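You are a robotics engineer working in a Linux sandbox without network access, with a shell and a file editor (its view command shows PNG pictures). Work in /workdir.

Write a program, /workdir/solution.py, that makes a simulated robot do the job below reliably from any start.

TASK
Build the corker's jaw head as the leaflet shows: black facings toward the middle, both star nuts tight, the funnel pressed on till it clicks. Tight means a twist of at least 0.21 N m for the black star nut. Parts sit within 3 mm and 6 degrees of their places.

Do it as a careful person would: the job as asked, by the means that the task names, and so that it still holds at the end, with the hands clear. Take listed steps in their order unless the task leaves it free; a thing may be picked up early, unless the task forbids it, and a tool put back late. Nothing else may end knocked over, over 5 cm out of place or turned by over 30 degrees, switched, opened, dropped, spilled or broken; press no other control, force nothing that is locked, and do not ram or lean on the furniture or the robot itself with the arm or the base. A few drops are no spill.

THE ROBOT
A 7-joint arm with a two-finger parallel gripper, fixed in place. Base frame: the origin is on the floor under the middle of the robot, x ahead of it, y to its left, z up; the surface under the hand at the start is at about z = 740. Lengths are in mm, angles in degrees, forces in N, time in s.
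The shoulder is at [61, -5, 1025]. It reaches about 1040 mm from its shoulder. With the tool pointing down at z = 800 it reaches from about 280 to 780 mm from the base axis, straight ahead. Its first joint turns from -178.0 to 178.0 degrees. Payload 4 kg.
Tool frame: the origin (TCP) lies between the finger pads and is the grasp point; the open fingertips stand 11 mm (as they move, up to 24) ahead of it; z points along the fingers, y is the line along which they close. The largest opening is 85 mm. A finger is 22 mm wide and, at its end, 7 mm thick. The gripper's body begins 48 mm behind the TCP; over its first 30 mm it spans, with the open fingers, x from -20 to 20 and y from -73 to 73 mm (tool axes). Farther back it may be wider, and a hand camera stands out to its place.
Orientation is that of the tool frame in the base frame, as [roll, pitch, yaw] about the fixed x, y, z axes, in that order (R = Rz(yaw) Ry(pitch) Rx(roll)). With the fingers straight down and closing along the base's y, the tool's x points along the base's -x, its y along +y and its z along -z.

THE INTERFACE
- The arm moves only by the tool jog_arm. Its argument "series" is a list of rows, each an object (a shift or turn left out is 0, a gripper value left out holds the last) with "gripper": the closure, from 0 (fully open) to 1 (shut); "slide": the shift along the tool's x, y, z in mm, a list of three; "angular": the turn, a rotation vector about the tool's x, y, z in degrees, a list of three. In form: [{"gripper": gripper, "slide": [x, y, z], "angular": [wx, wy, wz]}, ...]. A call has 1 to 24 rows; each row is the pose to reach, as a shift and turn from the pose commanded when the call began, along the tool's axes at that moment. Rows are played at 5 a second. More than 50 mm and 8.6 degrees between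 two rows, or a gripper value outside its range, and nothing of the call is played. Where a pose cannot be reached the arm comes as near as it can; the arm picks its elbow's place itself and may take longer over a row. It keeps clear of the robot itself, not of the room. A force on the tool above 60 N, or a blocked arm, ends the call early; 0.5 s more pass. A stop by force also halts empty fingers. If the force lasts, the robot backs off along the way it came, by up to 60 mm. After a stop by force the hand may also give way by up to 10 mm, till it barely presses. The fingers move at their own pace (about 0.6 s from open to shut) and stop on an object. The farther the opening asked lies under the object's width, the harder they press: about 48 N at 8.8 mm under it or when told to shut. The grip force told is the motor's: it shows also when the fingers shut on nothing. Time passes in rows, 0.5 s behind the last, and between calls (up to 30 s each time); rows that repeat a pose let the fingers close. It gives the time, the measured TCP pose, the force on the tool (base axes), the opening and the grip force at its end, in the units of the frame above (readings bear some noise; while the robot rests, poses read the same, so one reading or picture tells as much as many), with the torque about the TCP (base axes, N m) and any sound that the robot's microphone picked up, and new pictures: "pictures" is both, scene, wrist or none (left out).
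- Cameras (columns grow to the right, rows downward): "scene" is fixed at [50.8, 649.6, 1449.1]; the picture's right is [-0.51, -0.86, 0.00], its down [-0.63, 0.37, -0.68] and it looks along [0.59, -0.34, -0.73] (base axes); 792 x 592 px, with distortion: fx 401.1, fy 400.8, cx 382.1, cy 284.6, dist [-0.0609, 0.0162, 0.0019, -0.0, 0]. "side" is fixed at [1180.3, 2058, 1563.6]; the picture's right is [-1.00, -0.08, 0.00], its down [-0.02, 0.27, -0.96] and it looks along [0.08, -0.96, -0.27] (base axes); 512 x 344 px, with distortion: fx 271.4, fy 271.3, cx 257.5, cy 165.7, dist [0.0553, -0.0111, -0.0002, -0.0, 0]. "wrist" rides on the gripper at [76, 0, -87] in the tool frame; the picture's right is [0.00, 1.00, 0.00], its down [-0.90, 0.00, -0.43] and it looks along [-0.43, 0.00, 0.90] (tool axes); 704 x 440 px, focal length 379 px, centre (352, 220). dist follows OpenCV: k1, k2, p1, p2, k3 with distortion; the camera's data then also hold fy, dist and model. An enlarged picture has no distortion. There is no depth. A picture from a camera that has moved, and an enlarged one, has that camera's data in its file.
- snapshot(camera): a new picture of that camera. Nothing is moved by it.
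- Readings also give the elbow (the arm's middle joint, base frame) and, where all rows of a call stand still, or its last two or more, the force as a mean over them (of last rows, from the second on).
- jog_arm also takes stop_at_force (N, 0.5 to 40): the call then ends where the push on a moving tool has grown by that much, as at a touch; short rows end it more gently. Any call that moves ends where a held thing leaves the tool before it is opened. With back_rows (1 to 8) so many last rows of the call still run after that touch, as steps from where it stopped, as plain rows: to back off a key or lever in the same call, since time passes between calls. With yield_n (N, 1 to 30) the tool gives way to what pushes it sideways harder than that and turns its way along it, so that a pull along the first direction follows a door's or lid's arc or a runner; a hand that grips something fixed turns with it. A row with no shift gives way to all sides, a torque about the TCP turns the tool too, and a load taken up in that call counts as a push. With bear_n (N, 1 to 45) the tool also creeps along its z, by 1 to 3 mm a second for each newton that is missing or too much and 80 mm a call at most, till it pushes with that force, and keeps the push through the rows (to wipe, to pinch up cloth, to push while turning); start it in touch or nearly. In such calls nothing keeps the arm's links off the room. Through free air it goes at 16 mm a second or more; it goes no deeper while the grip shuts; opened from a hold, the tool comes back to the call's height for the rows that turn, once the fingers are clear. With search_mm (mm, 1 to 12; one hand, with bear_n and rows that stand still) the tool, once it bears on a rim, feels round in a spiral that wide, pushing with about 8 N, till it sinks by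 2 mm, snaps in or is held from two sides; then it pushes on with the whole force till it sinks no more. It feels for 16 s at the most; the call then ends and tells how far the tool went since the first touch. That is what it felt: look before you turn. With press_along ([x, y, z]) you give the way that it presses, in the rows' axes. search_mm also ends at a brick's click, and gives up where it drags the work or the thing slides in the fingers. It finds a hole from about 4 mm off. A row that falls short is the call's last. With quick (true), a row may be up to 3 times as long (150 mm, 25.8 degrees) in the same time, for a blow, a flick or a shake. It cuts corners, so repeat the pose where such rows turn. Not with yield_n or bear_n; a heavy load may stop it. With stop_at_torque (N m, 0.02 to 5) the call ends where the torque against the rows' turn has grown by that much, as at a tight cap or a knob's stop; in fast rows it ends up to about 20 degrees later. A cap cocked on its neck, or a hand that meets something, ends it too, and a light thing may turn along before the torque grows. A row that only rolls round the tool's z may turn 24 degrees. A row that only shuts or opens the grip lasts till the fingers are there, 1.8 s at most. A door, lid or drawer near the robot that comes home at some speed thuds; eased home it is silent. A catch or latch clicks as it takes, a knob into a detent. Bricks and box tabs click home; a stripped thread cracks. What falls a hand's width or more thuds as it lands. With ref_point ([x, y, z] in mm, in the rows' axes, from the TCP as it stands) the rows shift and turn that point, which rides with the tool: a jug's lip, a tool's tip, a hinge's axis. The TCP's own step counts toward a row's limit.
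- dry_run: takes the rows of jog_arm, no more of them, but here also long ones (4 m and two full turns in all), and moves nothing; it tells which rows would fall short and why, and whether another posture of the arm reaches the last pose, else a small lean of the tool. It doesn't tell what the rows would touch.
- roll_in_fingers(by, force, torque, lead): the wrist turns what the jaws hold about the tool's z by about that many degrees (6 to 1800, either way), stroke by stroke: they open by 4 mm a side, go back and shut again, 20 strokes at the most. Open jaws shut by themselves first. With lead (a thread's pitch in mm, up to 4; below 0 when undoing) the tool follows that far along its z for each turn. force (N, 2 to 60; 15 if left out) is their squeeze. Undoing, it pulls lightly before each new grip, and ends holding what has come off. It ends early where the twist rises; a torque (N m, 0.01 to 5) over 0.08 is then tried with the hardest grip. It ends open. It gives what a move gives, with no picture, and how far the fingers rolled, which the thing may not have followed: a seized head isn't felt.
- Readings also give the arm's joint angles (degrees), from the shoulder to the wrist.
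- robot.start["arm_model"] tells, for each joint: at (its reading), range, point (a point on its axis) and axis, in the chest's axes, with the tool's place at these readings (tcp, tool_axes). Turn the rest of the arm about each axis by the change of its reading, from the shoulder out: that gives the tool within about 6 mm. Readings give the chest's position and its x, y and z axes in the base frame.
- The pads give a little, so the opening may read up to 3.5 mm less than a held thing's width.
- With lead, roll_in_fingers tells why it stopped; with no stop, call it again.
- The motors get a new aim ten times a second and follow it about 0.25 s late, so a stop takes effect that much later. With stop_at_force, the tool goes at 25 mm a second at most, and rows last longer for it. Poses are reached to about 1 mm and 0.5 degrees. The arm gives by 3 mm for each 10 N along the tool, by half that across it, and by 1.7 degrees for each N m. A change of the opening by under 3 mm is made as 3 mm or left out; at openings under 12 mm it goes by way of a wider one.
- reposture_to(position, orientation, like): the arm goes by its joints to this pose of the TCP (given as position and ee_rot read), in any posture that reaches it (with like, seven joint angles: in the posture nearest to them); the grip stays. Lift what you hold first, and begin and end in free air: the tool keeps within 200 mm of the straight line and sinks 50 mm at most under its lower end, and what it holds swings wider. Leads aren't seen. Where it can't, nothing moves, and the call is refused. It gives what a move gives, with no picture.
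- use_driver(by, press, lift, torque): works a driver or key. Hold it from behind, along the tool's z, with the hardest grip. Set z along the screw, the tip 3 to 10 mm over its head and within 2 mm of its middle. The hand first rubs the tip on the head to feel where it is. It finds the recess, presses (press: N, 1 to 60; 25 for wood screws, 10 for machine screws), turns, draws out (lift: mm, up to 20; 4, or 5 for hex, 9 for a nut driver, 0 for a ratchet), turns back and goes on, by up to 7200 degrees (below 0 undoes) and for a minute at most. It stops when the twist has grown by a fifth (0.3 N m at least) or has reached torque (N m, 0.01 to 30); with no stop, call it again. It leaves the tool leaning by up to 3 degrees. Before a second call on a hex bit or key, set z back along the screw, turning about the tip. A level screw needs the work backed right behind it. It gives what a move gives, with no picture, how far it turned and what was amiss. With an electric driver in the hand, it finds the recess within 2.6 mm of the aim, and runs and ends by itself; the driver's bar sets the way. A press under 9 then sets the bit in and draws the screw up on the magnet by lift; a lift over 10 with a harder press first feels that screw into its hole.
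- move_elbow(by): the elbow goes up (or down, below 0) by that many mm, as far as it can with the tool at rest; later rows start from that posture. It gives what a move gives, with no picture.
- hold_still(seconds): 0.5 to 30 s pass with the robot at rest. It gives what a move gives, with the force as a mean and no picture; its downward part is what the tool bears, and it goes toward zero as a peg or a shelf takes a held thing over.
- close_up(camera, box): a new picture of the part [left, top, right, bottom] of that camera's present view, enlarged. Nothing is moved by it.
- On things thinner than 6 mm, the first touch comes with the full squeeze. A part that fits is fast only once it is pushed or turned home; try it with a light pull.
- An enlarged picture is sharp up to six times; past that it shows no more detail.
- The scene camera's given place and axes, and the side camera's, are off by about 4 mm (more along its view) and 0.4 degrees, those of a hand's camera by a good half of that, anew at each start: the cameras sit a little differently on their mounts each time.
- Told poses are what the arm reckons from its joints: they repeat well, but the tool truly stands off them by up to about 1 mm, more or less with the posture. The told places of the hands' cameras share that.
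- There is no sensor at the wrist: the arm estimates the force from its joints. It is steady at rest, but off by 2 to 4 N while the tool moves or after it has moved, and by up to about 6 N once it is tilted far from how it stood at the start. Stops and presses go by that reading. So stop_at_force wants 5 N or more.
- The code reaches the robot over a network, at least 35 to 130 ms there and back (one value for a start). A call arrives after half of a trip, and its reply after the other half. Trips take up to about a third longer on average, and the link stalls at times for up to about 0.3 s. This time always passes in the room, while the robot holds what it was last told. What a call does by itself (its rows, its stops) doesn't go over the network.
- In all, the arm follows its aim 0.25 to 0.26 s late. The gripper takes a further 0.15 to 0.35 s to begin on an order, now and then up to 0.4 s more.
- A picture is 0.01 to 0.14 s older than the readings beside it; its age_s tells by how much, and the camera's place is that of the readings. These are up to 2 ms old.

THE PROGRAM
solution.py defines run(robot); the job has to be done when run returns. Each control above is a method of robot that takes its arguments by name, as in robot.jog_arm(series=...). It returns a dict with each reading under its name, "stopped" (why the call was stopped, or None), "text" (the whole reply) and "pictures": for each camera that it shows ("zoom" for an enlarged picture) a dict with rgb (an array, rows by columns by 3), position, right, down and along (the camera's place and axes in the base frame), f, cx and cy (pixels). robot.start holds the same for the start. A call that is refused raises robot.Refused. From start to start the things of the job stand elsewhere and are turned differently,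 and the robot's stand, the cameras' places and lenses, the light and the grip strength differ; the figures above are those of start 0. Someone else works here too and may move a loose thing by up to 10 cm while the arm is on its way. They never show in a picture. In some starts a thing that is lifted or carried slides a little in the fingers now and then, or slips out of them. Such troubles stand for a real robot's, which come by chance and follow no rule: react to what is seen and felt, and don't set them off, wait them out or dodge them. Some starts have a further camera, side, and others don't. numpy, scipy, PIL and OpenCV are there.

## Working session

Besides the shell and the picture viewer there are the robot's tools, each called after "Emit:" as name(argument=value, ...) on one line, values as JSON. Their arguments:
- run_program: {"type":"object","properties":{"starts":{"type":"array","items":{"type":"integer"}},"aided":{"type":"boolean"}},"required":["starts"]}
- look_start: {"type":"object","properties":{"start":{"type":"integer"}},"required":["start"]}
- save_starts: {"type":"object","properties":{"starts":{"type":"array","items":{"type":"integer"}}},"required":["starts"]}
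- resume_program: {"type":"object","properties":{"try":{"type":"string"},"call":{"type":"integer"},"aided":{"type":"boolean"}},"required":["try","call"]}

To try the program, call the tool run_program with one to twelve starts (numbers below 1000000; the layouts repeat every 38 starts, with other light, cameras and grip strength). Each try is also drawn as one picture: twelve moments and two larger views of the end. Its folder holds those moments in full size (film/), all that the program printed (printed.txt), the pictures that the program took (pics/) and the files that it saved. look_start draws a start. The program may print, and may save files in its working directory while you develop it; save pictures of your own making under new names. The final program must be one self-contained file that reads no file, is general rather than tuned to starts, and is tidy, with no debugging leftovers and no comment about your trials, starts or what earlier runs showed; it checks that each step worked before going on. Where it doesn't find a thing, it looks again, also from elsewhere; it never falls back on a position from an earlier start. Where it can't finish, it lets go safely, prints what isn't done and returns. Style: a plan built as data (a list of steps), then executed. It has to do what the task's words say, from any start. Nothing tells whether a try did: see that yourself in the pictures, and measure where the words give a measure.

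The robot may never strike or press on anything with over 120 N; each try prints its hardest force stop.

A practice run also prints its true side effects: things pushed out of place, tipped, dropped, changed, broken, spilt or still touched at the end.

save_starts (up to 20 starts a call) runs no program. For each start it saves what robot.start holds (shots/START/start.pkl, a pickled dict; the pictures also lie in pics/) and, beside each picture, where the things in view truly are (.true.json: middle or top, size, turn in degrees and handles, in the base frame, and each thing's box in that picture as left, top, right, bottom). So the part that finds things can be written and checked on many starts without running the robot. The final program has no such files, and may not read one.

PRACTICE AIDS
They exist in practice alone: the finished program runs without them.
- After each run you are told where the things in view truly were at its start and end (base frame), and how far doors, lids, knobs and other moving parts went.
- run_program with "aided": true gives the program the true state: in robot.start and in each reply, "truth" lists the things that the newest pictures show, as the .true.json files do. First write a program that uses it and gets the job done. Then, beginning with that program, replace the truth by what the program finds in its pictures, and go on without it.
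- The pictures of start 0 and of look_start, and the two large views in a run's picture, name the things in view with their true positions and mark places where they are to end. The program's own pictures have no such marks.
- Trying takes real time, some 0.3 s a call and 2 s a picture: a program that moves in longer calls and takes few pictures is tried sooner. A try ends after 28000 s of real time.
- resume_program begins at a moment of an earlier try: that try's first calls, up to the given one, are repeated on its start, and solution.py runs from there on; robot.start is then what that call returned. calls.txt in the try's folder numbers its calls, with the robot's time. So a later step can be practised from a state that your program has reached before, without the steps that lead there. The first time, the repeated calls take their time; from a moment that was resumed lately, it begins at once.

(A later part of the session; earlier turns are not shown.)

```bash
cd /workdir && wc -l dev/*.py && cat dev/mk.sh && cat dev/p1_geometry.py
```

```text
   17 dev/d1.py
   23 dev/d2.py
   30 dev/d3.py
   43 dev/dbg.py
   16 dev/e1.py
   13 dev/e2.py
   31 dev/e3.py
    3 dev/e4.py
    6 dev/e5.py
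   34 dev/lib0.py
   20 dev/m1.py
   32 dev/m2.py
   11 dev/mont.py
  240 dev/p1_geometry.py
  211 dev/p2_view.py
  167 dev/p3_arm.py
  222 dev/p4_bench.py
  385 dev/p5_job.py
   29 dev/t.py
   58 dev/v0.py
   14 dev/x1.py
   10 dev/x2.py
 1615 total
#!/bin/bash
cd /workdir/dev; cat p1_geometry.py p2_view.py p3_arm.py p4_bench.py p5_job.py > ../solution.py
[ "$1" = clean ] || cat dbg.py $1 >> ../solution.py
python3 -m py_compile ../solution.py; rm -rf ../__pycache__
"""Builds the corker's jaw head: bush, four jaws, four springs, cover, two star nuts, funnel.

Everything is found with the hand camera, by fitting edge models of the parts to its pictures.
Poses are 4 x 4 matrices in the base frame; lengths are in mm, angles in degrees.
"""
from dataclasses import dataclass
from functools import cached_property

import cv2
import numpy as np
from numpy.linalg import inv, norm
from scipy.optimize import least_squares
from scipy.spatial.transform import Rotation


class Trouble(Exception):
    """A try at a step went wrong; the step may be tried again."""


class GiveUp(Exception):
    """The job cannot be finished."""


# ---------------------------------------------------------------- poses

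def shift(x=0.0, y=0.0, z=0.0):
    pose = np.eye(4)
    pose[:3, 3] = x, y, z
    return pose


def turn(x=0.0, y=0.0, z=0.0):
    """The turn by a rotation vector."""
    pose = np.eye(4)
    pose[:3, :3] = Rotation.from_rotvec([x, y, z], degrees=True).as_matrix()
    return pose


def turn_of(pose):
    return Rotation.from_matrix(pose[:3, :3]).as_rotvec(degrees=True)


def apply(pose, points):
    return np.asarray(points, float) @ pose[:3, :3].T + pose[:3, 3]


def nudged(pose, step):
    """The pose shifted by step[:3] and turned about its own origin by step[3:], in the outer axes."""
    return shift(*(pose[:3, 3] + step[:3])) @ turn(*step[3:6]) @ shift(*-pose[:3, 3]) @ pose


def at_height(pose, z):
    return shift(z=z - pose[2, 3]) @ pose


def heading(vector):
    return np.degrees(np.arctan2(vector[1], vector[0]))


def wrap(angle):
    return (angle + 180.0) % 360.0 - 180.0


def apart(a, b):
    """Level distance between two poses."""
    return norm(a[:2, 3] - b[:2, 3])


def fingers_down(yaw, lean=0.0):
    """Tool orientation with the camera toward yaw and the fingers leaning that way by lean."""
    return turn(z=yaw) @ turn(x=180) @ turn(y=lean)


def grid(*axes):
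    return np.stack(np.meshgrid(*axes, indexing="ij"), -1).reshape(-1, len(axes))


# ---------------------------------------------------------------- edge models
# A model has one row for each sample on an edge: place, direction, the normals of the two faces
# that meet there, and a flag for edges that show only where they form the outline.

X, Y, Z = np.eye(3)


def line(a, b, face=Z, other=Z, outline=False, pitch=2.0):
    a, b = np.array(a, float), np.array(b, float)
    count = int(np.clip(norm(b - a) / pitch, 2, 24))
    margin = min(0.3, 1.5 / norm(b - a))
    places = a + np.linspace(margin, 1 - margin, count)[:, None] * (b - a)
    return np.hstack([places, np.tile([*(b - a) / norm(b - a), *face, *other, outline], (count, 1))])


def outline(corners, z):
    return np.vstack([line((*a, z), (*b, z)) for a, b in zip(corners, corners[1:])])


def ring(radius, z, face=(0, 1), other=(0, 1), only_outline=False, x=0.0, y=0.0):
    """A level circle; its faces' normals are given as (outward, upward)."""
    angle = np.linspace(0, 2 * np.pi, int(np.clip(4 * radius, 24, 60)), endpoint=False)
    out = np.stack([np.cos(angle), np.sin(angle), 0 * angle], 1)
    return np.hstack([radius * out + [x, y, z], np.cross(Z, out), face[0] * out + face[1] * Z,
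                      other[0] * out + other[1] * Z, np.full((len(angle), 1), only_outline)])


def moved(pose, edges):
    turned = [edges[:, i:i + 3] @ pose[:3, :3].T for i in (3, 6, 9)]
    return np.hstack([apply(pose, edges[:, :3]), *turned, edges[:, 12:]])


def lathe(profile, creases=()):
    """A turned body from its (radius, z) profile, foot first; creases lists its sharp corners."""
    slopes = [(z1 - z0, r0 - r1) for (r0, z0), (r1, z1) in zip(profile, profile[1:])]
    normals = [(0, -1), *(np.array(slope) / norm(slope) for slope in slopes), (0, 1)]
    rings = [ring(r, z, normals[i], normals[i + 1], i not in creases) for i, (r, z) in enumerate(profile)]
    flanks = []
    for (r0, z0), (r1, z1), (out, up) in zip(profile, profile[1:], normals[1:]):
        if z1 - z0 > 3:
            sides = [apply(turn(z=half), (out, 0, up)) for half in (-2.5, 2.5)]
            flank = line((r0, 0, z0), (r1, 0, z1), *sides, outline=True)
            flanks += [moved(turn(z=angle), flank) for angle in range(0, 360, 5)]
    return np.vstack(rings + flanks)


def rounded(a, b, face, other, radius):
    """An edge between two faces. With a radius it shows only as an outline."""
    if not radius:
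        return line(a, b, face, other)
    normals = [mix / norm(mix) for mix in (face + share * (other - face) for share in (0, 0.37, 0.63, 1))]
    axis = -radius * (face + other) / (1 + face @ other)
    offsets = [axis + radius * (n0 + n1) / norm(n0 + n1) for n0, n1 in zip(normals, normals[1:])]
    return np.vstack([line(a + offset, b + offset, n0, n1, outline=True)
                      for offset, n0, n1 in zip(offsets, normals, normals[1:])])


def prism(corners, half_height, radius=0.0):
    """An upright prism over a counter-clockwise polygon."""
    corners = [np.array([*corner, 0.0]) for corner in corners]
    sides = list(zip(corners, corners[1:] + corners[:1]))
    normals = [np.cross(b - a, Z) / norm(b - a) for a, b in sides]
    up, edges = half_height * Z, []
    for i, (a, b) in enumerate(sides):
        edges += [rounded(a + up, b + up, normals[i], Z, radius),
                  rounded(a - up, b - up, normals[i], -Z, radius),
                  rounded(a - up, a + up, normals[i], normals[i - 1], radius)]
    return np.vstack(edges)


def block(x, y, z, radius=0.0):
    return prism([(x, -y), (x, y), (-x, y), (-x, -y)], z, radius)


def both_ends(edges):
    return np.vstack([edges, moved(turn(x=180), edges)])


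def jaw_edges(r=1.15, x0=-2.9, x1=21.0, y=-3.2):
    """The black facing lies on the -y side, toward the +x end."""
    top = outline([(x0, -9), (x0, y), (x1, y)], 15)
    under = moved(shift(z=-30), top) * np.r_[np.ones(6), -np.ones(6), 1]
    return np.vstack([block(22, 9, 15, r), top, under, line((x0, -9.1, -15), (x0, -9.1, 15), -Y, -Y)])


def nut_edges(c=15.1, r=1.3, hole=4.2, low=-3.6):
    """A six-lobed head; the narrower hub under it stays out of sight."""
    corners = [apply(turn(z=angle), c * X)[:2] for angle in range(0, 360, 60)]
    return np.vstack([moved(shift(z=(8 + low) / 2), prism(corners, (8 - low) / 2, r)), ring(hole, 8)])


def housing_edges():
    """The top face with its pocket; the origin lies in the middle of that face."""
    side = outline([(31.5, -31.5), (31.5, 0.5), (48.3, 0.5), (48.3, 17.5), (31.5, 17.5), (31.5, 31.5)], 0)
    rim = outline([(58, -93), (58, 93), (-58, 93), (-58, -93), (58, -93)], 0)
    collars = [ring(11, DECK, y=y) for y in (STUD, -STUD)]
    return np.vstack([rim, ring(11.9, FLOOR), *collars, *(moved(turn(z=90 * k), side) for k in range(4))])


# Heights over the housing's top face, and the studs' distance from its middle.
TABLE, FLOOR, DECK, LID, STUD_TIP = -35.0, -14.0, 16.0, 24.0, 32.0
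STUD = 76.0
NOMINAL_TABLE = 740.0


@dataclass(frozen=True, eq=False)
class Kind:
    """A kind of part. Its frame lies in its middle, z up as it is built in."""
    name: str
    colour: str     # the kind of blob that gives it away
    count: int
    half: tuple     # half its size
    period: float   # it looks the same after this turn about z; 0 if it is round
    width: float    # where the fingers hold it, along its y
    squeeze: float  # how far under that width the fingers are sent
    edges: np.ndarray


BUSH = Kind("outlet bush", "dark", 1, (11.5, 11.5, 6), 0, 23.0, 9.0, np.vstack([
    lathe([(10.8, -6), (11.5, -5.3), (11.5, 5.3), (10.8, 6)]), both_ends(ring(7.95, 5.3))]))
JAW = Kind("jaw", "yellow", 4, (22, 9, 15), 360, 18.2, 9.0, jaw_edges())
SPRING = Kind("spring", "red", 4, (8, 8, 14), 0, 16.0, 9.0,
              lathe([(6.9, -14), (8, -12.9), (8, 12.9), (6.9, 14)]))
COVER = Kind("cover", "dark", 1, (92, 28, 4), 180, 56.0, 9.0, np.vstack([
    block(92, 28, 4), both_ends(np.vstack([ring(15.1, 4), ring(4.4, 4, x=STUD), ring(4.4, 4, x=-STUD)]))]))
NUT = Kind("star nut", "dark", 2, (15, 15, 8), 60, 30.0, 9.0, nut_edges())
FUNNEL = Kind("funnel", "yellow", 1, (25, 25, 17), 0, 50.0, 6.0, np.vstack([
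    lathe([(15, -17), (15, -10), (25, 7), (25, 17)], creases=(3,)), ring(22, 17)]))
KINDS = (BUSH, JAW, SPRING, COVER, NUT, FUNNEL)
HOUSING_EDGES = housing_edges()


# ---------------------------------------------------------------- the hand

def tip_reach(opening):
    """How far the fingertips stand ahead of the TCP; they swing forward as they close."""
    return np.sqrt(57.5 ** 2 - (opening / 2 - 5.5) ** 2) - 33.3


def hand_boxes(opening):
    """(low, high) corners, in tool axes, of the boxes that make up fingers, body and camera."""
    side, tip = opening / 2, tip_reach(opening)
    finger = [((-11, side, tip - 38), (11, side + 7, tip)),
              ((-10, side, tip - 38), (10, side + 14, tip - 5)),
              ((-19, side, tip - 62), (19, side + 33, tip - 36)),
              ((-19, 0, -100), (19, 75, -52))]
    mirrored = [((a[0], -b[1], a[2]), (b[0], -a[1], b[2])) for a, b in finger]
    rest = [((-56, -45, -220), (40, 45, -80)), ((40, -45, -180), (97, 45, -82))]
    return np.array(finger + mirrored + rest, float)


def hand_points(opening):
    return np.vstack([grid(*(np.linspace(a, b, int(np.clip((b - a) / 7, 2, 5))) for a, b in zip(*box)))
                      for box in hand_boxes(opening)])


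def crosses(eye, points, boxes):
    """For each point, whether the line of sight to it passes through one of the boxes."""
    ray = (points - eye)[:, None, None, :]
    cuts = (boxes - eye) / np.where(abs(ray) < 1e-6, 1e-6, ray)
    enter, leave = cuts.min(2).max(-1), cuts.max(2).min(-1)
    return ((enter < leave) & (enter < 1) & (leave > 0)).any(1)
```

```bash
cd /workdir && cat dev/p2_view.py dev/p3_arm.py
```

```text
# ---------------------------------------------------------------- pictures

class View:
    """A picture of the hand camera, with the tool's pose and opening when it was taken."""

    def __init__(self, picture, tool, opening, mount):
        self.rgb, self.tool, self.opening = picture["rgb"], tool, opening
        self.size = np.array(self.rgb.shape[1::-1])
        self.f, self.centre = picture["f"], np.array([picture["cx"], picture["cy"]]) - 0.5
        self.told = shift(*picture["position"])
        axes = np.stack([picture["right"], picture["down"], picture["along"]], 1)
        self.told[:3, :3] = Rotation.from_matrix(axes).as_matrix()
        self.blockers = []              # (pose, half size) of boxes that hide what lies behind them
        self.remount(mount)

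    def remount(self, mount):
        """Corrects the told camera pose by the error of the camera's mount."""
        self.camera = self.told @ mount
        self.eye = self.camera[:3, 3]

    def pixels(self, points):
        local = (np.asarray(points, float) - self.eye) @ self.camera[:3, :3]
        return self.centre + self.f * local[..., :2] / np.maximum(local[..., 2:], 1.0)

    def on_level(self, pixels, z):
        flat = (np.asarray(pixels, float) - self.centre) / self.f
        rays = np.concatenate([flat, np.ones_like(flat[..., :1])], -1) @ self.camera[:3, :3].T
        return self.eye + rays * (z - self.eye[2]) / np.minimum(rays[..., 2:], -0.05)

    def scale(self, point):
        """Pixels for each mm at that point."""
        return self.f / max((point - self.eye) @ self.camera[:3, 2], 1.0)

    def shows(self, points, border=4):
        """Which points lie in the picture and are hidden neither by the fingers nor by a blocker."""
        pixels, to_tool = self.pixels(points), inv(self.tool)
        inside = ((pixels > border) & (pixels < self.size - 1 - border)).all(1)
        fingers = hand_boxes(self.opening)[:8] + np.array([[[-1, -0.5, -1], [1, 0.5, 1]]])
        for local, boxes in [(to_tool, fingers)] + [(inv(pose), np.array([[-half, half]]))
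                                                    for pose, half in self.blockers]:
            inside &= ~crosses(apply(local, self.eye), apply(local, points), boxes)
        return inside

    def facing(self, edges):
        """The placed edges that the camera can see."""
        toward = self.eye - edges[:, :3]
        first, second = (toward * edges[:, 6:9]).sum(1) > 0, (toward * edges[:, 9:12]).sum(1) > 0
        return np.where(edges[:, 12] > 0, first != second, first | second)

    def visible(self, edges):
        keep = self.facing(edges)
        keep[keep] = self.shows(edges[keep, :3])
        return keep

    def trace(self, edges):
        """Pixels of placed edges, and their directions in the picture."""
        pixels = self.pixels(edges[:, :3])
        along = self.pixels(edges[:, :3] + 0.1 * edges[:, 3:6]) - pixels
        return pixels, along / np.maximum(norm(along, axis=1, keepdims=True), 1e-9)

    @cached_property
    def tone(self):
        return np.log(cv2.GaussianBlur(self.rgb.astype(np.float32), (0, 0), 0.8) + 12)

    def edge_field(self, shrink):
        """Edge strength and doubled edge angle as a complex picture, shrunk by that factor."""
        tone = cv2.resize(self.tone, None, fx=shrink, fy=shrink, interpolation=cv2.INTER_AREA)
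        slope = (cv2.Sobel(tone, cv2.CV_32F, 1, 0) + 1j * cv2.Sobel(tone, cv2.CV_32F, 0, 1)) / 8
        return (slope ** 2).mean(2) / ((abs(slope) ** 2).mean(2) + 0.04 ** 2)

    def snap_to_edges(self, edges, reach):
        """For placed edges, the picture's edge within reach pixels: its pixel, normal and strength."""
        pixels, along = self.trace(edges)
        normal = along[:, ::-1] * [-1, 1]
        steps = np.arange(-reach - 7.5, reach + 7.6, 0.5)
        profile = 0
        for aside in (-2, -1, 0, 1, 2):
            spots = (pixels + aside * along)[:, None] + normal[:, None] * steps[:, None]
            profile = profile + cv2.remap(self.tone, spots.astype(np.float32), None, cv2.INTER_CUBIC,
                                          borderMode=cv2.BORDER_REPLICATE) / 5
        slope, steps = norm(profile[:, 2:] - profile[:, :-2], axis=2), steps[2:-2]
        before, here, after = slope[:, :-2], slope[:, 1:-1], slope[:, 2:]
        peaks = np.where((here >= before) & (here >= after) & (abs(steps) < reach + 0.6), here, 0)
        best = np.argmax(np.sqrt(peaks) * np.exp(-0.5 * (steps / reach) ** 2), axis=1)
        before, here, after, peak = (v[np.arange(len(best)), best] for v in (before, here, after, peaks))
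        offset = steps[best] + 0.25 * np.clip((before - after) / np.minimum(before - 2 * here + after, -1e-9), -1, 1)
        grain = np.percentile(slope, 35, axis=1)
        return pixels + normal * offset[:, None], normal, peak - 2 * grain

    def match(self, edges):
        """The share of the placed edges that the picture bears out."""
        expected = self.facing(edges).sum()
        edges = edges[self.visible(edges)]
        if len(edges) < 12:
            return 0.0
        slack = max(0.9, 0.4 * self.scale(edges[:, :3].mean(0)))
        found, _, strength = self.snap_to_edges(edges, slack + 1)
        close = norm(found - self.pixels(edges[:, :3]), axis=1) < slack
        return np.sum(close * np.clip(strength / WEAK_EDGE - 1, 0, 1)) / max(len(edges), 0.4 * expected)


WEAK_EDGE = 0.012
ON_LEVEL = (10, 10, 0, 0, 0, 20)


def sweep(view, model, poses, reach):
    """The poses, each slid on its level by up to reach mm to where it fits best, best first."""
    middle = poses[0][:3, 3]
    shrink = min(1.0, 1.6 / view.scale(middle))
    field = view.edge_field(shrink)
    span = int(np.ceil(reach * view.scale(middle) * shrink))
    field = np.pad(field, span + 1)
    slides = grid(np.arange(-span, span + 1), np.arange(-span, span + 1))
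    ranked = []
    for pose in poses:
        edges = moved(pose, model)
        edges = edges[view.visible(edges)]
        if len(edges) < 12:
            continue
        pixels, along = view.trace(edges[::1 + len(edges) // 130])
        cells = np.rint((pixels + 0.5) * shrink - 0.5).astype(int) + span + 1
        seen = field[cells[:, 1] + slides[:, 1:], cells[:, 0] + slides[:, :1]]
        scores = -(seen @ (along[:, 0] - 1j * along[:, 1]) ** 2).real / (len(cells) + 10)
        best = np.argmax(scores)
        place = view.on_level(view.pixels(pose[:3, 3]) + slides[best] / shrink, pose[2, 3])
        ranked.append((scores[best], shift(*(place - pose[:3, 3])) @ pose))
    return [pose for _, pose in sorted(ranked, key=lambda pair: -pair[0])]


def solve(views, model, arrange, doubt, reaches=(1.6, 0.8, 0.5)):
    """Fits numbers, near zero within doubt, so that the model meets the edges in all views.

    arrange(numbers, view) gives the model's pose for that view; reaches are the search widths in mm.
    """
    doubt = np.array(doubt, float)
    free = doubt > 0
    numbers = np.zeros(len(doubt))

    def misfit(values):
        numbers[free] = values
        errors = [((view.pixels(apply(arrange(numbers, view), points)) - found) * normal).sum(1) / slack
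                  for view, points, found, normal, slack in pairs]
        errors = np.concatenate(errors)
        return np.r_[np.sign(errors) * np.sqrt(np.log1p(errors ** 2)), 2 * values / doubt[free]]

    for reach in reaches:
        pairs = []
        for view in views:
            edges = moved(arrange(numbers, view), model)
            keep = view.visible(edges)
            if keep.sum() >= 12:
                width = max(2.0, reach * view.scale(edges[keep, :3].mean(0)))
                found, normal, strength = view.snap_to_edges(edges[keep], width)
                good = strength > 1.5 * WEAK_EDGE
                pairs.append((view, model[keep, :3][good], found[good], normal[good], max(0.6, width / 4)))
        if pairs:
            numbers[free] = least_squares(misfit, numbers[free], diff_step=None, max_nfev=15).x
    return numbers


def refine(views, model, pose, doubt=ON_LEVEL, axes=np.eye(4)):
    """The model's pose fitted to the views, and how well it matches. doubt is meant in the given axes."""
    local = inv(axes) @ pose
    numbers = solve(views, model, lambda step, view: axes @ nudged(local, step), doubt)
    pose = axes @ nudged(local, numbers)
    return pose, np.mean([view.match(moved(pose, model)) for view in views])


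def find(view, model, poses, reach, tries=3):
    """The best fit that any of the rough poses leads to."""
    fits = [refine([view], model, pose) for pose in sweep(view, model, poses, reach)[:tries]]
    return max(fits, key=lambda fit: fit[1], default=(poses[0], 0.0))


def table_mask(view):
    """The table is the largest stretch of the picture without edges."""
    tone = cv2.GaussianBlur(view.tone, (0, 0), 0.9)
    slope = np.sqrt((cv2.Sobel(tone, cv2.CV_32F, 1, 0) ** 2 + cv2.Sobel(tone, cv2.CV_32F, 0, 1) ** 2).mean(2)) / 8
    edges = cv2.morphologyEx((slope > max(0.02, 3.3 * np.median(slope))).astype(np.uint8),
                             cv2.MORPH_CLOSE, np.ones((3, 3)))
    _, labels, stats, _ = cv2.connectedComponentsWithStats(1 - edges, connectivity=4)
    return labels == 1 + np.argmax(stats[1:, cv2.CC_STAT_AREA])


def blobs(view, table, z):
    """(colour, place at height z, area in mm2) of the patches that stand out from the table."""
    smooth = cv2.GaussianBlur(view.rgb.astype(np.float32), (0, 0), 1.0) + 4
    red, green, blue = np.moveaxis(smooth / np.median(smooth[table], axis=0), 2, 0)
    scale = view.scale(view.on_level(view.centre, z))
    masks = {"red": (red > 1.9 * green) & (red > 1.9 * blue),
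             "yellow": (green > 1.45 * blue) & (red > 1.8 * blue) & (red < 1.9 * green),
             "green": (green > 1.1 * red) & (2 * green > 1.13 * (red + blue))}
    light = cv2.resize(cv2.medianBlur(cv2.resize(view.rgb[..., 1], None, fx=0.25, fy=0.25), 2 * int(9 * scale) + 1),
                       tuple(view.size))
    near = cv2.dilate(smooth[..., 1], np.ones((2 * int(9 * scale) + 1,) * 2))
    masks["dark"] = ((smooth[..., 1] < 0.72 * light) & (smooth[..., 1] < 0.62 * near)
                     & ~(masks["red"] | masks["yellow"] | masks["green"]))
    off_table = cv2.distanceTransform((~table).astype(np.uint8), cv2.DIST_L2, 3) / scale
    border = cv2.convexHull(cv2.findNonZero(table.astype(np.uint8)))
    found = []
    for colour, mask in masks.items():
        mask = cv2.morphologyEx(mask.astype(np.uint8), cv2.MORPH_OPEN, np.ones((2 * int(2 * scale) + 1,) * 2))
        count, labels, stats, middles = cv2.connectedComponentsWithStats(mask)
        for label in range(1, count):
            place = view.on_level(middles[label], z)
            within = colour != "dark" or cv2.pointPolygonTest(border, tuple(middles[label]), True) > 8 * scale
            if within and off_table[labels == label].min() < (30 if colour == "dark" else 18):
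                found.append((colour, place, stats[label, cv2.CC_STAT_AREA] / view.scale(place) ** 2))
    return found


# ---------------------------------------------------------------- the arm

FULL_OPENING = 85.3


class Arm:
    """Moves the tool to poses in the base frame and takes pictures with the hand camera."""

    def __init__(self, robot):
        self.robot, self.reading = robot, robot.start
        self.aim = self.tool            # the commanded pose, as far as it is known
        self.closure = 0.0
        self.heard = ""                 # sounds since this was last cleared
        self.mount = np.eye(4)          # error of the camera's mount
        self.spin = self.spin_of(self.tool, self.reading["joint angles"][6])

    @property
    def tool(self):
        pose = shift(*self.reading["position"])
        pose[:3, :3] = Rotation.from_euler("xyz", self.reading["ee_rot"], degrees=True).as_matrix()
        return pose

    @property
    def opening(self):
        return self.reading["width"]

    @staticmethod
    def spin_of(pose, near=0.0):
        """How far the camera is turned from facing outward; the last joint follows this angle."""
        spin = near + wrap(heading(pose[:, 1]) + 90 - heading(pose[:, 3]) - near)
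        return spin if abs(spin) < 190 else wrap(spin)

    @staticmethod
    def reaches(pose, spare=8.0):
        wrist = apply(pose, (0, 0, -310))
        return norm([norm(wrist[:2]) - 61, wrist[2] - 1025]) < 735 - spare and norm(wrist[:2]) > 270

    def play(self, poses, **options):
        rows = [inv(self.aim) @ pose for pose in poses]
        series = [{"gripper": self.closure, "slide": row[:3, 3].tolist(), "angular": turn_of(row).tolist()}
                  for row in rows]
        start, self.reading = self.aim, self.robot.jog_arm(series=series, **options)
        self.heard += str(self.reading.get("heard", ""))
        self.aim = poses[-1]
        if self.reading["stopped"]:
            way = poses[-1][:3, 3] - start[:3, 3]
            self.aim = self.tool
            if norm(way) > 0.1 and "stop_at_force" in options:
                share = (self.tool[:3, 3] - start[:3, 3]) @ way / (way @ way)
                self.aim = shift(*(share - 1) * way) @ poses[-1]
        self.spin = self.spin_of(self.tool, self.spin_of(self.aim, self.spin))
        return self.reading["stopped"]

    def path(self, goal, stride):
        """Poses up to the goal, swinging round the base so that the last joint stays in range."""
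        spins = self.spin, self.spin_of(goal, self.spin)
        bearings = [heading(pose[:, 3]) for pose in (self.aim, goal)]
        radii = [norm(pose[:2, 3]) for pose in (self.aim, goal)]
        leans = [turn(z=-spin - bearing) @ pose for spin, bearing, pose in zip(spins, bearings, (self.aim, goal))]
        change = turn_of(inv(leans[0]) @ leans[1])
        length = norm([radii[1] - radii[0], np.radians(bearings[1] - bearings[0]) * max(radii),
                       goal[2, 3] - self.aim[2, 3]])
        angle = norm([spins[1] + bearings[1] - spins[0] - bearings[0], norm(change)])
        count = int(max(1, np.ceil(length / stride), np.ceil(angle / 8.0)))
        poses = []
        for share in np.arange(1, count + 1) / count:
            spin, bearing, radius, z = (a + share * (b - a) for a, b in
                                        (spins, bearings, radii, (self.aim[2, 3], goal[2, 3])))
            pose = turn(z=spin + bearing) @ leans[0] @ turn(*share * change)
            pose[:3, 3] = apply(turn(z=bearing), (radius, 0, z))
            poses.append((pose, spin))
        return poses

    def move(self, goal, stride=40.0, **options):
        """Goes to the pose and returns why it stopped short, if it did."""
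        path = self.path(goal, stride)
        for first in range(0, len(path), 24):
            poses, spins = zip(*path[first:first + 24])
            before, self.spin = self.spin, spins[-1]
            if self.play(poses, **options):
                self.spin = self.spin_of(self.tool, min((before, *spins), key=lambda spin: abs(
                    spin - self.reading["joint angles"][6])))
                return self.reading["stopped"]
        self.learn()
        return None

    def learn(self):
        """After a free move the tool stands near the commanded pose, which so becomes better known."""
        error = np.r_[self.tool[:3, 3] - self.aim[:3, 3], turn_of(self.tool @ inv(self.aim))]
        self.aim = nudged(self.aim, error * np.where(abs(error) > [1.2] * 3 + [0.7] * 3, 0.8, 0.25))

    def go(self, goal, stride=40.0):
        """A move through free air that has to arrive."""
        for _ in range(2):
            stopped = self.move(goal, stride)
            if stopped:
                raise Trouble(f"the move was stopped: {stopped}")
            if norm(self.tool[:3, 3] - goal[:3, 3]) < 3:
                return
        if norm(self.tool[:3, 3] - goal[:3, 3]) > 6:
            raise Trouble("the arm fell short of its goal")

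    def rise(self, z):
        if self.aim[2, 3] < z - 2:
            self.go(at_height(self.aim, z), stride=25)

    def travel(self, goal, z):
        """Up to at least that height, across, and down to the goal."""
        self.rise(z)
        if goal[2, 3] < z:
            self.go(at_height(goal, z))
        self.go(goal)

    def feel(self, goal, force=7.0, stride=2.5):
        """Creeps down toward the goal until it meets that force, and returns by how much it stayed short."""
        self.move(goal, stride, stop_at_force=force)
        return self.tool[2, 3] - goal[2, 3]

    def bear(self, force, rows=5, **options):
        """Pushes along the fingers with that force, eases off again and returns the reading under load."""
        self.play([self.aim] * rows, bear_n=force, **options)
        loaded = self.reading
        self.ease()
        return loaded

    def ease(self):
        """Draws the commanded pose back until the tool barely presses."""
        for _ in range(5):
            push = self.reading["force"][2]
            if push < 3:
                break
            self.aim = self.tool
            self.play([shift(z=0.35 * push) @ self.aim])
        self.aim = self.tool

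    def roll(self, **options):
        self.reading = self.robot.roll_in_fingers(**options)
        self.aim, self.closure = self.tool, 1 - self.opening / FULL_OPENING
        self.spin = self.spin_of(self.tool, self.reading["joint angles"][6])
        return self.reading

    def open_to(self, opening):
        self.closure = float(np.clip(1 - opening / FULL_OPENING, 0, 1))
        self.play([self.aim])

    def view_of(self, reading, name):
        self.reading = {**self.reading, **{key: reading[key] for key in ("position", "ee_rot", "width")
                                           if key in reading}}
        return View(reading["pictures"][name], self.tool, self.opening, self.mount)

    def look(self):
        return self.view_of(self.robot.snapshot(camera="wrist"), "wrist")

    def zoom(self, point, size):
        """An enlarged picture of about size mm round that point."""
        wide = self.robot.start["pictures"]["wrist"]
        frame = np.array(wide["rgb"].shape[1::-1])
        local = apply(inv(self.tool @ CAMERA), point)
        half = np.clip(wide["f"] * size / local[2] / frame[1], 1 / 6, 1) * frame / 2
        middle = np.clip([wide["cx"], wide["cy"]] + wide["f"] * local[:2] / local[2], half, frame - half)
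        box = [int(value) for value in np.r_[middle - half, middle + half]]
        return self.view_of(self.robot.close_up(camera="wrist", box=box), "zoom")


CAMERA = shift(76, 0, -87) @ turn(y=-25.4) @ turn(z=90)
```

```bash
cd /workdir && cat dev/p4_bench.py
```

```text
# ---------------------------------------------------------------- what lies where

@dataclass(eq=False)
class Thing:
    kind: Kind
    pose: np.ndarray

    def box(self):
        return self.pose, np.array(self.kind.half, float)


def corners_of(pose, half):
    return apply(pose, grid(*((-h, h) for h in half)))


def hull_holds(view, box, pixel, margin):
    hull = cv2.convexHull(view.pixels(corners_of(*box)).astype(np.float32))
    return cv2.pointPolygonTest(hull, tuple(map(float, pixel)), True) > -margin * view.scale(box[0][:3, 3])


def facing_agrees(view, pose):
    """For a jaw: the share of spots on it that are brass or black as they should be."""
    spots = [(x, y, z, 0, 0, np.sign(z)) for x in (-15, -8, 8, 15) for y in (-6, 6) for z in (-15, 15)]
    spots += [(x, y, z, 0, np.sign(y), 0) for x in (-15, -8, 8, 15) for y in (-9, 9) for z in (-8, 8)]
    spots = np.array(spots, float)
    places, normals = apply(pose, spots[:, :3]), spots[:, 3:] @ pose[:3, :3].T
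    toward = view.eye - places
    seen = ((toward * normals).sum(1) > 0.25 * norm(toward, axis=1)) & view.shows(places)
    if not seen.any():
        return 0.0
    columns, rows = np.rint(view.pixels(places[seen])).astype(int).T
    brass = view.tone[rows, columns, 0] - view.tone[rows, columns, 2] > 0.4
    return np.mean(brass != ((spots[seen, 0] > 0) & (spots[seen, 1] < 0)))


def fit_part(view, kind, poses, reach):
    """The best pose of such a part near the rough poses, and its score."""
    fits = [refine([view], kind.edges, pose) for pose in sweep(view, kind.edges, poses, reach)[:3]]
    if kind is JAW:
        fits = [(pose, score * facing_agrees(view, pose)) for pose, score in fits]
    return max(fits, key=lambda fit: fit[1], default=(poses[0], 0.0))


GOOD_FIT = 0.55
BLOB_AREAS = {BUSH: (60, 500), JAW: (300, 2000), SPRING: (100, 750), COVER: (250, 900), NUT: (100, 1300),
              FUNNEL: (1000, 3400)}
# Places to look from: distance from the base, bearing, height over the table, lean of the fingers.
STATIONS = [(500, 5, 300, 0), (500, 40, 300, 0), (670, 38, 305, 15), (650, 8, 305, 15), (670, -22, 305, 15),
            (500, -28, 300, 0), (800, -18, 270, 30), (800, 8, 290, 30), (800, 32, 270, 30),
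            (560, 55, 260, 5), (590, 22, 260, 5), (590, -10, 260, 5), (560, -45, 260, 5),
            (450, -12, 220, 0), (450, 22, 220, 0)]


class Bench:
    """Keeps track of the housing, the loose parts and the free table."""
    CELL, ORIGIN, CELLS = 4.0, np.array([100.0, -800.0]), (280, 420)

    def __init__(self, arm):
        self.arm = arm
        self.housing = None             # pose of the middle of its top face
        self.table = NOMINAL_TABLE
        self.things = []
        self.wanted = {kind: kind.count for kind in KINDS}
        self.fixtures = []              # boxes of things that stay where they are
        self.dismissed = []
        self.bare = np.zeros(self.CELLS, bool)

    def station(self, radius, bearing, height, lean):
        return turn(z=bearing) @ shift(radius, 0, self.table + height) @ fingers_down(0, lean)

    def visit(self, station):
        self.arm.travel(self.station(*station), self.table + 150)

    # ---- the housing

    def find_housing(self):
        for station in [(600, 8, 305, 10)] + STATIONS:
            self.visit(station)
            view = self.arm.look()
            level = self.table - TABLE
            greens = [blob for blob in blobs(view, table_mask(view), level) if blob[0] == "green" and blob[2] > 3000]
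            for _, place, _ in sorted(greens, key=lambda blob: -blob[2]):
                self.arm.go(shift(*place + 190 * Z) @ fingers_down(heading(place)))
                view = self.arm.look()
                poses = [shift(*place) @ turn(z=yaw) for yaw in np.arange(-90, 90, 3)]
                pose = sweep(view, HOUSING_EDGES, poses, 60)[0]
                pose, score = refine([view], HOUSING_EDGES, pose, (10, 10, 10, 0, 0, 10))
                if score > 0.4:
                    self.housing = pose
                    return
        raise GiveUp("the housing was not found")

    def calibrate(self):
        """Feels the housing's height, then fits its pose and the camera's mount to views from all round."""
        arm = self.arm
        spot = self.housing @ shift(44, -50, tip_reach(0))
        arm.open_to(0)
        arm.travel(spot @ shift(z=14) @ fingers_down(0), self.table + 150)
        if arm.feel(spot @ shift(z=-12) @ fingers_down(0), 6) < 2:
            raise Trouble("the housing's top was not felt")
        top = arm.tool[2, 3] - tip_reach(0)
        self.housing, self.table = at_height(self.housing, top), top + TABLE
        arm.rise(top + 90)
        arm.open_to(FULL_OPENING)
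        views = []
        for aside, yaw in ((-60, 0), (0, -90), (0, 0), (60, 0), (0, 90), (0, 178)):
            arm.go(self.housing @ shift(0, aside, 90) @ fingers_down(yaw))
            views.append(arm.zoom(self.housing[:3, 3], 115))
        rough = self.housing

        def arrange(numbers, view):
            view.remount(shift(*numbers[:3]) @ turn(*numbers[3:6]))
            return nudged(rough, numbers[6:])

        numbers = solve(views, HOUSING_EDGES, arrange, (3, 3, 3, 0.3, 0.3, 0.3, 5, 5, 0, 0, 0, 2), (6, 3, 1.2, 0.6))
        scores = [view.match(moved(arrange(numbers, view), HOUSING_EDGES)) for view in views]
        if np.median(scores) < 0.5:
            raise Trouble("the views of the housing do not agree")
        self.housing = nudged(rough, numbers[6:])
        arm.mount = shift(*numbers[:3]) @ turn(*numbers[3:6])
        self.fixtures = [(self.housing @ shift(z=z), np.array(half, float)) for z, half in (
            (-17.5, (60, 95, 17.5)), (-27, (66, 102, 8)), (-30, (13, 124, 5)), (20, (28, 92, 20)))]

    # ---- loose parts

    def missing(self, kind):
        return self.wanted[kind] - sum(thing.kind is kind for thing in self.things)

    def boxes(self, but=None):
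        return self.fixtures + [thing.box() for thing in self.things if thing is not but]

    def survey(self, kinds=KINDS):
        """Looks over the table until all parts of these kinds are known."""
        self.dismissed = []
        self.arm.open_to(FULL_OPENING)
        for station in STATIONS:
            if all(self.missing(kind) <= 0 for kind in kinds):
                return
            self.visit(station)
            self.update()

    def update(self):
        """Takes a picture; forgets parts that are gone and learns those that are new."""
        view = self.arm.look()
        table = table_mask(view)
        self.mark_bare(view, table)
        seen = [(colour, place, area, view.pixels(place)) for colour, place, area in
                blobs(view, table, self.table + 15)]
        for thing in list(self.things):
            corners = corners_of(*thing.box())
            if view.shows(corners).all() and not self.hidden(view, thing) and not any(
                    colour == thing.kind.colour and hull_holds(view, thing.box(), pixel, 0)
                    for colour, _, _, pixel in seen):
                self.things.remove(thing)
        for colour, place, area, pixel in sorted(seen, key=lambda blob: (blob[0] == "dark", -blob[2])):
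            kinds = [kind for kind, (low, high) in BLOB_AREAS.items() if kind.colour == colour and low < area < high]
            known = any(hull_holds(view, box, pixel, 3) for box in self.fixtures) or any(
                hull_holds(view, thing.box(), pixel, 4 if colour == "dark" else 0)
                for thing in self.things if colour in ("dark", thing.kind.colour))
            tried = any(other == colour and norm(place - spot) < 6 for other, spot in self.dismissed)
            if kinds and not known and not tried and view.shows(place + grid((-9, 9), (-9, 9), (0,))).all():
                if not self.identify(place, kinds):
                    self.dismissed.append((colour, place))

    def hidden(self, view, thing):
        return any(crosses(apply(inv(pose), view.eye), apply(inv(pose), thing.pose[None, :3, 3]),
                           np.array([[-half, half]]))[0] for pose, half in self.boxes(but=thing))

    def rest_poses(self, kind, place):
        """The ways that such a part may stand at that place."""
        z = self.table + kind.half[2] + (12 if kind is COVER else 0)
        return [shift(place[0], place[1], z) @ turn(z=yaw)
                for yaw in np.arange(0, kind.period or 1, 4 if kind is COVER else 10)]

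    def identify(self, place, kinds):
        view = self.arm.zoom(place, 75)
        fits = [(kind, *fit_part(view, kind, self.rest_poses(kind, place), 15)) for kind in kinds]
        kind, pose, score = max(fits, key=lambda fit: fit[2])
        if kind is COVER and score > 0.35:
            pose, score = fit_part(self.arm.zoom(place, 190), kind, self.rest_poses(kind, pose[:3, 3]), 4)
        if score < GOOD_FIT:
            return False
        self.things = [thing for thing in self.things if apart(thing.pose, pose) > 12] + [Thing(kind, pose)]
        return True

    # ---- free room

    def mark_bare(self, view, table):
        cells = grid(*map(np.arange, self.CELLS))
        places = np.c_[self.ORIGIN + self.CELL * cells, np.full(len(cells), self.table)]
        pixels = np.rint(view.pixels(places)).astype(int)
        inside = ((pixels >= 0) & (pixels < view.size)).all(1)
        self.bare[tuple(cells[inside].T)] |= table[pixels[inside, 1], pixels[inside, 0]]

    def strangeness(self):
        """For each cell, how far it lies inside of what is not table: the leaflet, cartons, the edge."""
        free = self.bare.astype(np.uint8)
        for pose, half in self.boxes():
            cells = (corners_of(pose, half + 20)[:, :2] - self.ORIGIN) / self.CELL
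            cv2.fillConvexPoly(free, cv2.convexHull(np.rint(cells[:, ::-1]).astype(np.int32)), 1)
        strange = cv2.morphologyEx(1 - free, cv2.MORPH_OPEN, cv2.getStructuringElement(cv2.MORPH_ELLIPSE, (15, 15)))
        return self.CELL * (cv2.distanceTransform(strange, cv2.DIST_L2, 3)
                            - cv2.distanceTransform(1 - strange, cv2.DIST_L2, 3))

    def clearance_gauge(self, but=None):
        """A function that tells how near a cloud of points comes to anything on the table."""
        depth, boxes = self.strangeness(), [(inv(pose), pose, half) for pose, half in self.boxes(but)]

        def gauge(points):
            cells = np.clip(np.rint((points[:, :2] - self.ORIGIN) / self.CELL).astype(int), 0,
                            np.array(self.CELLS) - 1)
            slope = np.maximum(points[:, 2] - self.table - 40, 0) / 1.5
            gaps = [np.min(slope - depth[cells[:, 0], cells[:, 1]])]
            for local, pose, half in boxes:
                if norm(pose[:2, 3] - points[0, :2]) < 200 + half.max():
                    outside = abs(apply(local, points)) - half
                    gaps.append(np.min(norm(np.maximum(outside, 0), axis=1) + np.minimum(outside.max(1), 0)))
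            return min(gaps)

        return gauge
```

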